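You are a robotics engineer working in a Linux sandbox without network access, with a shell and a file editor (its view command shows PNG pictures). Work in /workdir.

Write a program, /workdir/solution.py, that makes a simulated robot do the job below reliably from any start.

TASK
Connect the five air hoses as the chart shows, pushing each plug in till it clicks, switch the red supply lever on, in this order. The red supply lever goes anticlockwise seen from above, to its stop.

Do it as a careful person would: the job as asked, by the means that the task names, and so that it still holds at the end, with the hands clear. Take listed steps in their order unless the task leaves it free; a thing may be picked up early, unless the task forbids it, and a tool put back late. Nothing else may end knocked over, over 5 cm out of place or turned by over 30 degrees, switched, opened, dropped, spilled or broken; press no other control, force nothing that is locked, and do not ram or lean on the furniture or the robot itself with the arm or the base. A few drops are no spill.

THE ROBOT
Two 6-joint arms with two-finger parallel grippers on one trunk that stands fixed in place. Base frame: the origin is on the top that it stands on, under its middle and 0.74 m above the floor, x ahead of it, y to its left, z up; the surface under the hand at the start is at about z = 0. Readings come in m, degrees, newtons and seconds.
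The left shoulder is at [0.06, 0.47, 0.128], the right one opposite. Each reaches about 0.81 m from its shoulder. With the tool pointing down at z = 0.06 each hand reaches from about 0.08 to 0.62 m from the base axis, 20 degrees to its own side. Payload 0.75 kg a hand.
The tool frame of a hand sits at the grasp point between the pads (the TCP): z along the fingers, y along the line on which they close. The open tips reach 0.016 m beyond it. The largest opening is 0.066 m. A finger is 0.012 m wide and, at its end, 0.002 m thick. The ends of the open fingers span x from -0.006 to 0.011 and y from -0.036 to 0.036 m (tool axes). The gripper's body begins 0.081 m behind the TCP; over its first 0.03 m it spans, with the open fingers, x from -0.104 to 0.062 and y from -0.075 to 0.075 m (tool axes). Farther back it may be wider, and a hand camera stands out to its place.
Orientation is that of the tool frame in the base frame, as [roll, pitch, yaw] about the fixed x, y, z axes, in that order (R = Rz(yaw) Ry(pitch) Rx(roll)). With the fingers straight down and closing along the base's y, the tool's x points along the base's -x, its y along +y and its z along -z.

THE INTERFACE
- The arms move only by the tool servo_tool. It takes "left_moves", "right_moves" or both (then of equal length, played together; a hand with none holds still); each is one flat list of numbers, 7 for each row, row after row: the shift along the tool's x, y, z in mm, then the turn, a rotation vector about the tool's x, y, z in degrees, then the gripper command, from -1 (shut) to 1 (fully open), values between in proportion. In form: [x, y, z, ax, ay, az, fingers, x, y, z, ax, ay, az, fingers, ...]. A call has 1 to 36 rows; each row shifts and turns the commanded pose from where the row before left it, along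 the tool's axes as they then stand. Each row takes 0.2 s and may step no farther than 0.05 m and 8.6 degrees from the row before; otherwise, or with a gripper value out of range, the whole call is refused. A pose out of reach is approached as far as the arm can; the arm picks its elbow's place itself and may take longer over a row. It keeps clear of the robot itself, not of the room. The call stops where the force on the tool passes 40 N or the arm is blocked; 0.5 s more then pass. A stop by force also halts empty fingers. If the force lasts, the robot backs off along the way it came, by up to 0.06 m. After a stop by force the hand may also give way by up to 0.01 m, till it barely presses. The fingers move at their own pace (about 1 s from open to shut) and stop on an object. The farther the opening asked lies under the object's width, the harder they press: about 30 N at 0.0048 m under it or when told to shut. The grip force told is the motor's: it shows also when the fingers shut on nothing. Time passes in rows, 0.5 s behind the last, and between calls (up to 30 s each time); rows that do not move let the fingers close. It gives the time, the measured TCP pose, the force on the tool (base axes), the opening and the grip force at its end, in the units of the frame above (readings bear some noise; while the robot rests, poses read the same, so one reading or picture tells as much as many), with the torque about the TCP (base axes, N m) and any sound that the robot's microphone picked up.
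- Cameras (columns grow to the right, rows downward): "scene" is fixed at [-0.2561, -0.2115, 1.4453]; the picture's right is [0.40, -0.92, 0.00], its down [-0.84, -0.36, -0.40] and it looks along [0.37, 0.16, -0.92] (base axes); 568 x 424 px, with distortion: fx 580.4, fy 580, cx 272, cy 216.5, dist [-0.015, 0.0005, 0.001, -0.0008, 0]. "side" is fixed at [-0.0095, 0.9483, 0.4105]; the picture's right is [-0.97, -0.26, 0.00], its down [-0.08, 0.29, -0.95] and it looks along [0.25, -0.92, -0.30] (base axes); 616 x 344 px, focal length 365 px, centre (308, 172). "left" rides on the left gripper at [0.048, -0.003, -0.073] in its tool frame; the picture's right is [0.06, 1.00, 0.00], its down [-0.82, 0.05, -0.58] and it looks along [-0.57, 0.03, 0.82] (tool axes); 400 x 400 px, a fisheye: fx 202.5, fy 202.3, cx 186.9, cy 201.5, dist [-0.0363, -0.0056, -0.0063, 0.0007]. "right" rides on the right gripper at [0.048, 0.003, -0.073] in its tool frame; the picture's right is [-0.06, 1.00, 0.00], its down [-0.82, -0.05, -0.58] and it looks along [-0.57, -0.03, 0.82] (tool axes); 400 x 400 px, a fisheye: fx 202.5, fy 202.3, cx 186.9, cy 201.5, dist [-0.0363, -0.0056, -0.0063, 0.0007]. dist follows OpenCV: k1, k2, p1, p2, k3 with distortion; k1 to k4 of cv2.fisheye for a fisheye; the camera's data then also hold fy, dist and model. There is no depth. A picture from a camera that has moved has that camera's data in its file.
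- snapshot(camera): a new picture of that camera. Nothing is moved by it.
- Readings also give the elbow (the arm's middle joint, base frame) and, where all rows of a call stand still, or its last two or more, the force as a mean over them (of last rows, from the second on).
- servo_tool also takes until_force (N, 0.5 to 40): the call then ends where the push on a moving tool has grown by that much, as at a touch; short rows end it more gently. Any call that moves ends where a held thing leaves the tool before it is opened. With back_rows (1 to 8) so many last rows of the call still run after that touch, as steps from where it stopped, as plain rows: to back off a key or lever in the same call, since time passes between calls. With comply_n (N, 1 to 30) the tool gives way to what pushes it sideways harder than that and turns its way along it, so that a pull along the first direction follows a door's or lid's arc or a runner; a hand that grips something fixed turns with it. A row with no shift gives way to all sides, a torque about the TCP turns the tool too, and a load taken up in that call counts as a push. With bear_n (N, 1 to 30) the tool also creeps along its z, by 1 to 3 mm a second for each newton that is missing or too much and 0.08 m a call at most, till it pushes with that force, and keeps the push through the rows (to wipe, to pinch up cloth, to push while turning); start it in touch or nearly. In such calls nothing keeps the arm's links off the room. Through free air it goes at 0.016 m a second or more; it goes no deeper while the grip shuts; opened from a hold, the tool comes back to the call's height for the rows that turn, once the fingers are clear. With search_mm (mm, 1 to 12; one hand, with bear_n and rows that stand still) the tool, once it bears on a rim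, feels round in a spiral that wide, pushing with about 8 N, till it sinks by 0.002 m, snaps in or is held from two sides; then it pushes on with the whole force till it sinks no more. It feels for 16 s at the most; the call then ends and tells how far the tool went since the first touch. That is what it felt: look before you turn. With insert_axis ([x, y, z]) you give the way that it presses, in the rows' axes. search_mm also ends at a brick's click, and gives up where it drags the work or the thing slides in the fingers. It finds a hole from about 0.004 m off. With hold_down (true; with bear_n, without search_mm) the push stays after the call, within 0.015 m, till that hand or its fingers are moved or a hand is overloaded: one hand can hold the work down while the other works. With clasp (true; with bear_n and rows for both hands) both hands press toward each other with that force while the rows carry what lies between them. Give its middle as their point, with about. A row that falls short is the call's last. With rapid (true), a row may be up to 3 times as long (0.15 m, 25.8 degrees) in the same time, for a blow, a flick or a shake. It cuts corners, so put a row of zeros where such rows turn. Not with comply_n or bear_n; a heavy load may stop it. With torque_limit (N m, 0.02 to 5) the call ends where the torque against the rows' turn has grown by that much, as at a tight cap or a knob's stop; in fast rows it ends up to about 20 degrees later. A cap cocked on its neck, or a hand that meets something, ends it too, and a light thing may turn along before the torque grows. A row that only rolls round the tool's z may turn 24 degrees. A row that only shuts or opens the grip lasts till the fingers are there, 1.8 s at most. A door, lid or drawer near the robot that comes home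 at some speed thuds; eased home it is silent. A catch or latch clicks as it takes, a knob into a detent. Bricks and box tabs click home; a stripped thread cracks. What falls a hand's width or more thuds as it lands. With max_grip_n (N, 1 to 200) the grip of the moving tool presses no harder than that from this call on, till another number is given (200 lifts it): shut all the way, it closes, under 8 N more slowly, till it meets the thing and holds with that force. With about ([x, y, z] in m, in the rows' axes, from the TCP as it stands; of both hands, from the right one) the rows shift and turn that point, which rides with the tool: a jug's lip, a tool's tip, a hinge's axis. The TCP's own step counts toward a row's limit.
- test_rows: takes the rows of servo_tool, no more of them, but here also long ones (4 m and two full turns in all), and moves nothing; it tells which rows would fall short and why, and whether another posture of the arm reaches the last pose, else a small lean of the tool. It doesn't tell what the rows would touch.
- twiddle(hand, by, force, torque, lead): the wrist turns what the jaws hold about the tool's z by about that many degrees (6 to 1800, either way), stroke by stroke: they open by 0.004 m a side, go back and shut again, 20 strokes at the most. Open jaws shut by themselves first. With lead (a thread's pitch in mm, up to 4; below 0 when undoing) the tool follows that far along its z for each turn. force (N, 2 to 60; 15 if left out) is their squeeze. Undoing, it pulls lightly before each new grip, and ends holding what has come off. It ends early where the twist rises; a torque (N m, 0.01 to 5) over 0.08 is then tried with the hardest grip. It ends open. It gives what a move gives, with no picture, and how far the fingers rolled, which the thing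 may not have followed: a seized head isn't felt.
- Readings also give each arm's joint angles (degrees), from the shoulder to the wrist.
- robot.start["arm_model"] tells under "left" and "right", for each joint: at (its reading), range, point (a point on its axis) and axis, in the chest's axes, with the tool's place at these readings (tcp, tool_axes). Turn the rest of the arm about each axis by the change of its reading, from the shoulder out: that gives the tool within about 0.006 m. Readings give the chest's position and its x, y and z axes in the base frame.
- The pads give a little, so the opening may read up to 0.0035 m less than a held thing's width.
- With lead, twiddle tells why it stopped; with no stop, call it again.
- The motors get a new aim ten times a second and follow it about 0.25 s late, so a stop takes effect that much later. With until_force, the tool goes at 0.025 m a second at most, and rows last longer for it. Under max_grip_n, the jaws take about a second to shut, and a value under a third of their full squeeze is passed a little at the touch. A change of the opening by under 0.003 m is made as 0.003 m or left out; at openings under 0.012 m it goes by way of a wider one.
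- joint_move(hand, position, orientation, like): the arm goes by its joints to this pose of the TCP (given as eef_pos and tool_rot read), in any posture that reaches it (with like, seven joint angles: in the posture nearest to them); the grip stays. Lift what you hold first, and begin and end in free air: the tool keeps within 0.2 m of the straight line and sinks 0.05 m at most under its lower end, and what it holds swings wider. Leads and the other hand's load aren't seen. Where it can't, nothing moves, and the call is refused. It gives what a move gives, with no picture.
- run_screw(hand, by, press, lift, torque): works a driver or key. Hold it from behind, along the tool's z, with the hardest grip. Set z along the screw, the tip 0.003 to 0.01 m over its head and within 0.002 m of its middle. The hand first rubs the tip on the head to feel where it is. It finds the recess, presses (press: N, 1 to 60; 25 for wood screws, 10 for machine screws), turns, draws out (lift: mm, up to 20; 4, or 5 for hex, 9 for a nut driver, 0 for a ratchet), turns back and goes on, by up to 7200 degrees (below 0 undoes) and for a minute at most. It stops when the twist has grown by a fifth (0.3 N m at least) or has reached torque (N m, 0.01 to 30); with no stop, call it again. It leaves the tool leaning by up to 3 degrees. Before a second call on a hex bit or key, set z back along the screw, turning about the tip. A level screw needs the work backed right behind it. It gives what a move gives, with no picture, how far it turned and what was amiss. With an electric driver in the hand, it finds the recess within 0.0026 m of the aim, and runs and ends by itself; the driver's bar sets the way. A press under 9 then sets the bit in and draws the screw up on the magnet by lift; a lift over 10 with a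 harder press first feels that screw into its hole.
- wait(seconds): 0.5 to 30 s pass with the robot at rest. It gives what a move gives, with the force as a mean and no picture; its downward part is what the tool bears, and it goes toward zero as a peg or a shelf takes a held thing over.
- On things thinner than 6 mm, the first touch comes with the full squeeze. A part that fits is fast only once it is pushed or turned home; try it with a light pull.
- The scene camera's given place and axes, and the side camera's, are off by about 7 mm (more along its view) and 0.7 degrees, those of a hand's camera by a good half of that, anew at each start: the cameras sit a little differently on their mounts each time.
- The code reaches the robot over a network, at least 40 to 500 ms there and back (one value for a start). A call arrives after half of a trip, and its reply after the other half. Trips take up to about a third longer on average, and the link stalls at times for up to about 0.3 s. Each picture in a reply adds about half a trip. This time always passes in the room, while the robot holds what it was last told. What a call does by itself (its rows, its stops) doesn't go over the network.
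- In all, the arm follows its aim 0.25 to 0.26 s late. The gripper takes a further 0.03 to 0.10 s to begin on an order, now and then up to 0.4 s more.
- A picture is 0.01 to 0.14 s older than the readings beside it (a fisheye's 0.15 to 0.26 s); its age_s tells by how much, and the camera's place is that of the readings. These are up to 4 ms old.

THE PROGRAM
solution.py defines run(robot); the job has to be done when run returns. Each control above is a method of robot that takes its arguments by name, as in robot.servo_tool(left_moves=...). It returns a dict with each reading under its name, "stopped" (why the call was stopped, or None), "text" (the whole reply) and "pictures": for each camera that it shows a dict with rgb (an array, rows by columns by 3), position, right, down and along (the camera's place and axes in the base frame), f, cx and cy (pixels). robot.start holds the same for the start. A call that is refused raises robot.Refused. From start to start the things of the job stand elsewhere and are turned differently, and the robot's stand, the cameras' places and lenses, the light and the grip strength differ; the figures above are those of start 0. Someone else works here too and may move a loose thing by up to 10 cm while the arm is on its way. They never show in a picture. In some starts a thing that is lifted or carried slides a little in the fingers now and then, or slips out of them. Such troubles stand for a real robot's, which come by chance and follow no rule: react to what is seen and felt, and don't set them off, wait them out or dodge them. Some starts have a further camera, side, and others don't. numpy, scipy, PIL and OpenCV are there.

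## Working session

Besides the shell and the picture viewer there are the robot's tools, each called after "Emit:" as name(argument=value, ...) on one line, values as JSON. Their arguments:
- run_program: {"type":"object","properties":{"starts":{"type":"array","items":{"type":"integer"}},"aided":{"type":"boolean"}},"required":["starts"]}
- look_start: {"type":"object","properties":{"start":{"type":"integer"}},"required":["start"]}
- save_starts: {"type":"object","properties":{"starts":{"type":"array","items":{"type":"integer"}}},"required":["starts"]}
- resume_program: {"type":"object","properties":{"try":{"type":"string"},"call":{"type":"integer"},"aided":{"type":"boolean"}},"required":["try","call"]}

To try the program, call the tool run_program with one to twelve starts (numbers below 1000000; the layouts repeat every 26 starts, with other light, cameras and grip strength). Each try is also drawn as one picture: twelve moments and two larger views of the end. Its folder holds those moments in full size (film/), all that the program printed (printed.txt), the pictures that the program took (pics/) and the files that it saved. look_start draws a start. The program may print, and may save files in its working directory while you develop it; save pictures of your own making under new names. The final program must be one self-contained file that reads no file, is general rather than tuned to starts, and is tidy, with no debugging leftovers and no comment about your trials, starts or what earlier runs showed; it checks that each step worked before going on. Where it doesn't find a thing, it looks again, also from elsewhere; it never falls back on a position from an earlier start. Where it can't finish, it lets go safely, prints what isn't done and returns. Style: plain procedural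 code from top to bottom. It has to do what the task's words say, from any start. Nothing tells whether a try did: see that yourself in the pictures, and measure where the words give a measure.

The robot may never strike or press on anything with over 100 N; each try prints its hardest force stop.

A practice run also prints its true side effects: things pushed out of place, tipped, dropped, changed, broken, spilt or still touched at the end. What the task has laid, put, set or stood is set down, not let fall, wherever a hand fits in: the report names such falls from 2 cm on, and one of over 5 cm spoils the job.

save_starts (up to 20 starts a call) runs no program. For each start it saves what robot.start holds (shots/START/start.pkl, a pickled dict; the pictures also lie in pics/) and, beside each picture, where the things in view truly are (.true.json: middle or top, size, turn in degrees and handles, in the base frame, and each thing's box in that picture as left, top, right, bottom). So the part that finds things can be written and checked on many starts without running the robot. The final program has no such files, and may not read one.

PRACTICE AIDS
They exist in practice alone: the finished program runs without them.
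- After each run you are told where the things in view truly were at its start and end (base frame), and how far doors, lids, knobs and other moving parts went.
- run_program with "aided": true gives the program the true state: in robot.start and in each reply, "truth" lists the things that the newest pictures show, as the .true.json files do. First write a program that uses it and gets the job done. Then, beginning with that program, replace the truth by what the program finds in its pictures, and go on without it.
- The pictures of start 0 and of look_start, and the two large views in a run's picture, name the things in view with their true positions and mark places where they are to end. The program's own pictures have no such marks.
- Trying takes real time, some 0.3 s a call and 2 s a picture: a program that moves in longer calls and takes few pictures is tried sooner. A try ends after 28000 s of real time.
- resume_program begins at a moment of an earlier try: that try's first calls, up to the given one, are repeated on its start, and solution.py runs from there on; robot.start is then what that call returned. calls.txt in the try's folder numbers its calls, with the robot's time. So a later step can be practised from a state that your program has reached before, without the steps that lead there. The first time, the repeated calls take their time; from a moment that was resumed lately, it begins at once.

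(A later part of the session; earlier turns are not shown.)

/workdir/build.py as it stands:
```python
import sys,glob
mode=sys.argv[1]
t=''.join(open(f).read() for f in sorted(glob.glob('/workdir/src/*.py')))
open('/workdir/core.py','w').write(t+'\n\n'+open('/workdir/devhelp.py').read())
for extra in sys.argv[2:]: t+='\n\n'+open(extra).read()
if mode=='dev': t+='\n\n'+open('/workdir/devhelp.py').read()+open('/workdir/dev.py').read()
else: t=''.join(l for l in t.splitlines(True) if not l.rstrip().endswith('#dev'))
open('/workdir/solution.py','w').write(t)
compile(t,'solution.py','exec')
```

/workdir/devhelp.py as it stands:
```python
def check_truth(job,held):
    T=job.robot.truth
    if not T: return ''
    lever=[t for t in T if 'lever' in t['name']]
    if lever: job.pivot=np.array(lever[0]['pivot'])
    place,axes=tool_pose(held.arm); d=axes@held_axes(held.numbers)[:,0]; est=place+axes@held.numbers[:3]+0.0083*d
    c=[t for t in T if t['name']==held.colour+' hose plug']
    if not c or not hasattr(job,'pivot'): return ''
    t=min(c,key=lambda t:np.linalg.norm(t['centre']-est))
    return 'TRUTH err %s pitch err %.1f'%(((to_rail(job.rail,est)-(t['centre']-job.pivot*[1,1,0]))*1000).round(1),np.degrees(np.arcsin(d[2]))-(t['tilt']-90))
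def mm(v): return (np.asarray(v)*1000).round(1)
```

```bash
cd /workdir; for s in 351 377; do echo == $s; grep -n "STOPPED\|NOT SEATED\|not seen\|^[0-9]* left\|^[0-9]* right\|WITHDRAW\|again\|come out\|inspect\|lever now\|None" runs/036_start$s/dev.txt | cut -c1-170; done
```

```text
== 351
32:146 right black [ 0.353 -0.439] [-80.   0.  10.] 0.038 grasp 0.2 cost 0.2 -> CYLINDER B 
74:312 right black [ 0.33  -0.048] [26.  0. 10.] 0.038 grasp 0.3 cost 0.3 -> MAIN 2 
117:481 right red [0.22  0.085] [78.  0. 10.] 0.038 grasp 0.1 cost 2.9 -> (array([ 0.23, -0.35]), -61) 
128:564 right red [ 0.23  -0.348] [-66.   0.  10.] 0.038 grasp 0.1 cost 0.2 -> CYLINDER A 
164:663 right red [0.198 0.005] [59.  0. 10.] 0.038 grasp 0.6 cost 0.6 -> MAIN 4 
188:   STOPPED right 703.5 stopped in row 4 (right hand): the arm was blocked; the commanded pose is now the measured one
190:   STOPPED right 705.7 stopped in row 8 (right hand): the arm was blocked; the commanded pose is now the measured one
205:762 left green [0.362 0.48 ] [89.  0. 10.] 0.038 grasp 1.0 cost 9.4 -> START 1 
208:   not seen score 0.48 body 0.24 hose 0.80
217:839 left green [0.361 0.482] [-104.    0.   10.] 0.038 grasp 0.0 cost 9.8 -> ('TUG', array([0.352, 0.423]), array([-0.1 , -0.04])) 
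227:894 left green [0.264 0.445] [76.  0. 10.] 0.038 grasp 0.8 cost 9.0 -> START 1 
230:   not seen score 0.50 body 0.28 hose 0.80
241:977 left green [0.263 0.445] [86.  0.  0.] 0.038 grasp 3.3 cost 11.5 -> START 1 
275:1045 left green [0.349 0.115] [-1.  0. 10.] 0.038 grasp 1.2 cost 1.2 -> SUPPLY P1 
309:1112 left blue [0.095 0.053] [-81.   0.  10.] 0.038 grasp 0.1 cost 5.2 -> (array([0.08, 0.21]), 60) 
317:1158 left blue [0.08 0.21] [63.  0. 10.] 0.038 grasp 0.0 cost 0.0 -> SUPPLY P2 
351:1224 left blue [ 0.11  -0.072] [-117.    0.   10.] 0.026 grasp 3.5 cost 3.5 -> MAIN 1 
385:1292 left yellow [0.114 0.269] [84.  0. 10.] 0.038 grasp 0.4 cost 0.4 -> START 2 
388:   not seen score 0.48 body 0.00 hose 0.80
395:1335 left yellow [0.114 0.269] [86.  0.  0.] 0.038 grasp 3.5 cost 3.5 -> START 2 
466:1445 left yellow [0.142 0.07 ] [-114.    0.   10.] 0.038 grasp 0.4 cost 0.4 -> MAIN 14 
495:   inspect 0 0.2 score 0.41 filled 1.00 side -0.1
497:   inspect 1 0.3 score 0.41 filled 1.00 side 1.1
499:   inspect 2 0.0 score 0.41 filled 1.00 side 0.3
501:   inspect 3 0.5 score 0.40 filled 1.00 side 0.0
503:   inspect 4 0.4 score 0.44 filled 1.00 side -0.0
505:   inspect 5 0.5 score 0.41 filled 1.00 side 0.2
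507:   inspect 6 0.8 score 0.42 filled 1.00 side 0.3
509:   inspect 7 0.8 score 0.45 filled 1.00 side -0.7
511:   inspect 8 0.7 score 0.43 filled 1.00 side -0.2
513:   inspect 9 0.4 score 0.45 filled 1.00 side 0.4
516:    -4.0 0.003 [ 9.4  1.4 -5. ] [-6.1  6.9 -1. ] None
517:    11.0 0.003 [ 7.5 -3.   0.8] [-8.5  9.1 -1.1] None
518:    26.0 0.003 [ 7.7 -1.1  1.5] [-8.7  8.2 -3. ] None
519:    41.0 0.003 [6.4 1.4 0.5] [-8.9  7.8 -2.5] None
520:    56.0 0.003 [6.2 2.6 1.2] [-8.7  7.3 -1.4] None
521:    71.0 0.003 [7.8 6.7 0.1] [-3.6  0.   1.8] None
522:    86.0 0.003 [ 8.7  7.6 -0.6] [ 5.2 -7.1  3. ] None
523:    90 0.005 [-0.1 -0.2 -0.2] [  8.4 -12.4   2.2] None
524:    90 0.01 [0.2 2.3 0.1] [  9.8 -14.2   0.8] None
525:    90 0.015 [-0.1  0.3  0.3] [ 16.2 -19.9   0.2] None
526:    90 0.02 [-1.3  0.3  0.6] [ 18.2 -23.2  -1.1] None
528:   lever now 92.0
== 377
31:137 right black [ 0.352 -0.44 ] [-80.   0.  10.] 0.038 grasp 1.2 cost 1.2 -> CYLINDER B 
68:236 right black [ 0.307 -0.059] [20.  0. 10.] 0.038 grasp 0.1 cost 0.1 -> MAIN 2 
105:330 left red [0.311 0.422] [73.  0. 10.] 0.038 grasp 0.8 cost 2.3 -> MAIN 4 
138:395 right red [ 0.268 -0.091] [12.  0. 10.] 0.038 grasp 3.1 cost 9.3 -> CYLINDER A 
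148:   NOT SEATED [ 3.7 -0.1 10.8]
149:   STOPPED right 427.6 stopped in row 7 (right hand): the force on the tool changed by as much as was asked; the commanded 
159:491 right red [ 0.283 -0.141] [-6.  0. 10.] 0.038 grasp 2.6 cost 8.8 -> CYLINDER A 
196:583 left green [0.362 0.48 ] [87.  0. 10.] 0.038 grasp 0.5 cost 8.4 -> START 1 
231:658 left green [0.347 0.123] [-0.  0. 10.] 0.038 grasp 0.9 cost 0.9 -> SUPPLY P1 
265:722 left blue [0.094 0.053] [94. 12.  0.] 0.038 grasp 3.0 cost 7.4 -> SUPPLY P2 
317:813 left blue [ 0.121 -0.083] [-118.    0.   10.] 0.038 grasp 2.6 cost 4.9 -> MAIN 1 
350:876 left yellow [0.134 0.189] [108.  12.  10.] 0.038 grasp 1.7 cost 10.0 -> START 2 
384:942 left yellow [ 0.243 -0.001] [-142.    0.   10.] 0.038 grasp 13.9 cost 13.9 -> MAIN 14 
409:   STOPPED left 985.2 stopped in row 7 (left hand): the arm was blocked; the commanded pose is now the measured one
415:   inspect 0 -0.5 score 0.46 filled 1.00 side 0.5
417:   inspect 1 0.2 score 0.39 filled 1.00 side 0.5
419:   inspect 2 0.1 score 0.40 filled 1.00 side -0.6
421:   inspect 3 0.5 score 0.40 filled 1.00 side -0.7
423:   inspect 4 -0.5 score 0.46 filled 1.00 side 0.5
425:   inspect 5 0.5 score 0.38 filled 1.00 side -1.3
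427:   inspect 6 0.7 score 0.44 filled 1.00 side -0.6
429:   inspect 7 1.4 score 0.45 filled 1.00 side -0.4
435:   again 16.8
439:   STOPPED right 1044.0 stopped in row 6 (right hand): the arm was blocked; the commanded pose is now the measured one
441:   STOPPED right 1045.7 stopped in row 5 (right hand): the arm was blocked; the commanded pose is now the measured one
443:   STOPPED right 1047.4 stopped in row 5 (right hand): the arm was blocked; the commanded pose is now the measured one
447:   inspect 7 0.1 score 0.44 filled 1.00 side 0.6
449:   inspect 8 0.3 score 0.43 filled 1.00 side 0.4
451:   inspect 9 0.2 score 0.45 filled 1.00 side 0.7
454:    -3.5 0.003 [ 9.   2.6 -5.2] [-5.7  6.8 -0.7] None
455:    11.5 0.003 [ 7.7 -2.9  0.8] [-8.9  8.3 -0.4] None
456:    26.5 0.003 [ 6.8 -0.6  1.3] [-9.3  8.  -1.8] None
457:    41.5 0.003 [8.  1.6 2.7] [-9.   6.6 -1.7] None
458:    56.5 0.003 [5.2 3.3 0.6] [-6.9  4.2 -0.1] None
459:    71.5 0.003 [9.3 7.9 0.5] [-2.9  0.2  2.1] None
460:    86.5 0.003 [ 5.   4.8 -1.9] [ 6.  -8.7  3.6] None
461:    90 0.005 [-0.1 -0.2 -0.1] [  8.4 -12.3   3.2] None
462:    90 0.01 [0.3 2.5 0.3] [ 12.9 -16.5   0.2] None
463:    90 0.015 [-1.4  0.4  0.9] [ 14.5 -19.   -0.8] None
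464:    90 0.02 [-1.5  0.6  1.4] [ 16.1 -24.   -1.4] None
466:   lever now 91.0
```

View /workdir/runs/036_start351/film.png

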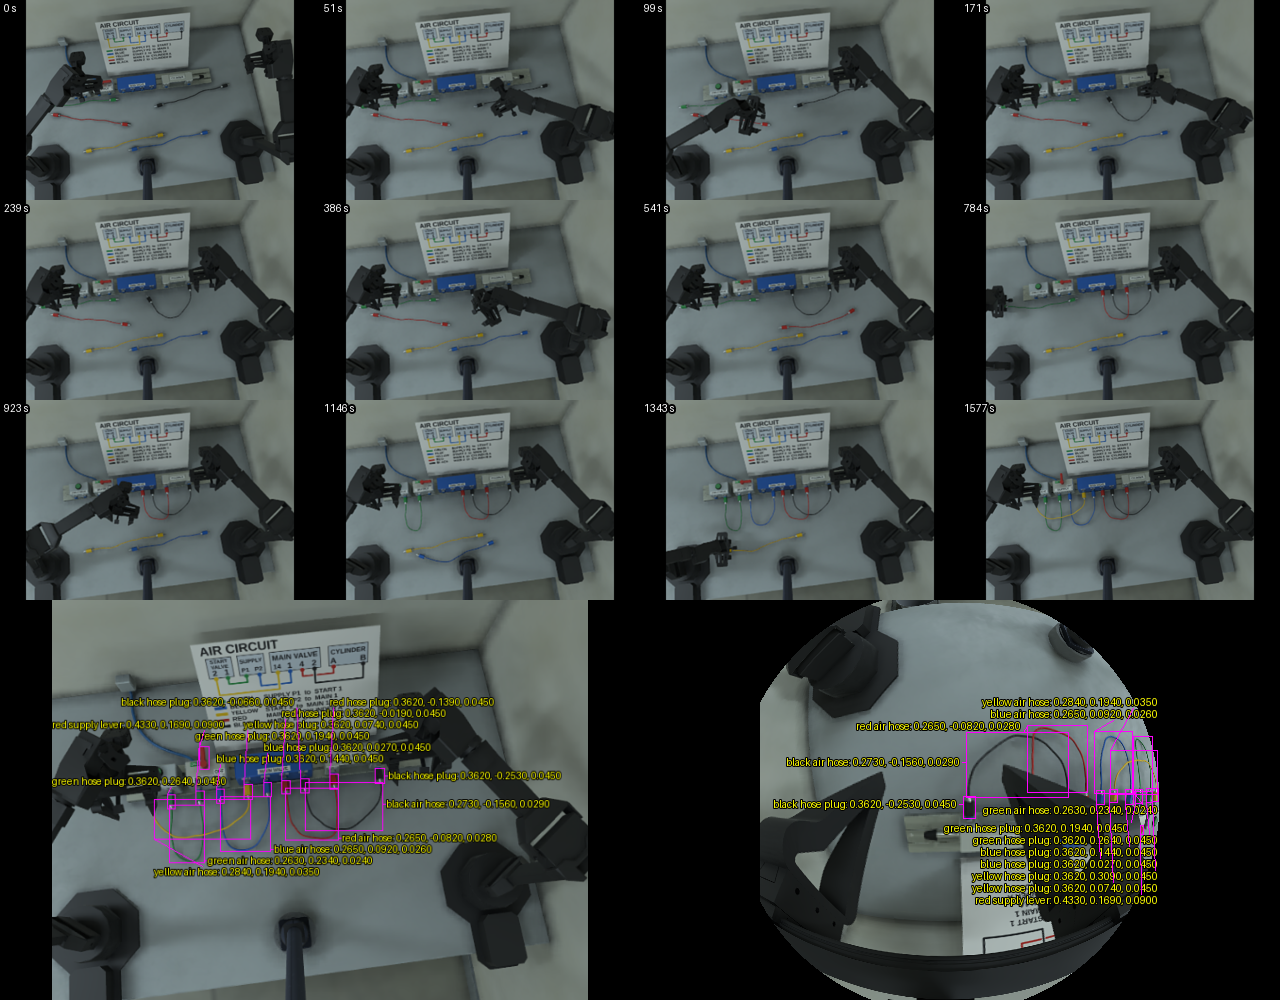

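```bash
cd /workdir; python3 build.py final; cp solution.py final_037.py; cp -r src src_037; awk 'length>120' solution.py; grep -n "#dev\|truth\|open(\|pickle\|mm(\|\.note\|arm\.force" solution.py; python3 -m pyflakes solution.py 2>/dev/null; diff final_030.py solution.py; grep -n "print(" solution.py; wc -l solution.py
```

```text
20,21c20,21
< # Hue and saturation of the coloured hoses against the grey bench.
< TINTS = {'green': (135, 0.53), 'blue': (218, 0.68), 'yellow': (45, 0.75), 'red': (1, 0.69)}
---
> # Hue, its spread and the saturation of the coloured hoses against the grey bench.
> TINTS = {'green': (142, 31, 0.53), 'blue': (210, 32, 0.68), 'yellow': (45, 24, 0.75), 'red': (1, 24, 0.69)}
363c363,366
<     """The picture divided by the colour of the grey bench, which fills most of it."""
---
>     """The picture divided by the colour of the grey bench, which fills most of it.
> 
>     Where the bench is burnt out to white, the pale colours are deepened again.
>     """
367c370,372
<     return rgb.astype(np.float32) / np.median(grey if len(grey) else pixels + 1, 0)
---
>     grey = grey if len(grey) else pixels + 1
>     power = np.interp((grey.min(1) > 240).mean(), [0.3, 0.8], [1.0, 2.0])
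>     return (rgb.astype(np.float32) / np.median(grey, 0)) ** np.float32(power)
374,375c379,380
<     maps = {name: np.clip((strength / full - 0.15) / 0.7, 0, 1) * (np.abs(wrapped(hue - tint)) < 24)
<             * np.clip((value - 0.25) / 0.15, 0, 1) for name, (tint, full) in TINTS.items()}
---
>     maps = {name: np.clip((strength / full - 0.15) / 0.7, 0, 1) * (np.abs(wrapped(hue - tint)) < spread)
>             * np.clip((value - 0.25) / 0.15, 0, 1) for name, (tint, spread, full) in TINTS.items()}
779c784,785
<     return (np.abs(wrapped(hue - TINTS[colour][0])) < 24) & (saturation > 0.2)
---
>     tint, spread, _ = TINTS[colour]
>     return (np.abs(wrapped(hue - tint)) < spread) & (saturation > 0.2)
1683,1684c1689,1690
<     wary = near_loops(job, flat(legs[0][0]), 0.02) > 0 and all(colour != held.colour for colour, _ in job.snags)
<     options = dict(until_force=30) if wary else {}
---
>     snagged = any(colour == held.colour for colour, _ in job.snags)
>     options = dict(until_force=40 if snagged else 30) if snagged or near_loops(job, flat(legs[0][0]), 0.02) > 0 else {}
1924,1926c1930,1933
<     for _ in range(3):
<         if out is not None and (out > 0.0022 or not held.clicked):
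<             out = inspect(job, held) if push_again(job, held, out) else None
---
>     for allowed in (0.0014, 0.0022, 0.0022):
>         if out is not None and (out > allowed or not held.clicked):
>             there = push_again(job, held, out) or held.clicked and out < 0.003
>             out = inspect(job, held) if there else None
357:        print('The', arm.hand, 'arm could not be set anew:', refusal)
908:    print('The chart says:', ', '.join('%s %s to %s' % (colour, PORT_NAMES[first], PORT_NAMES[second])
1935:        print('The', job.seated.pop(port).colour, 'hose has come out of', PORT_NAMES[port])
1969:            print('The', plug.colour, 'hose has clicked into', PORT_NAMES[move.port])
2072:        print('All five hoses are connected and the supply is on.')
2074:        print('Not done:', reason)
2076 solution.py
```

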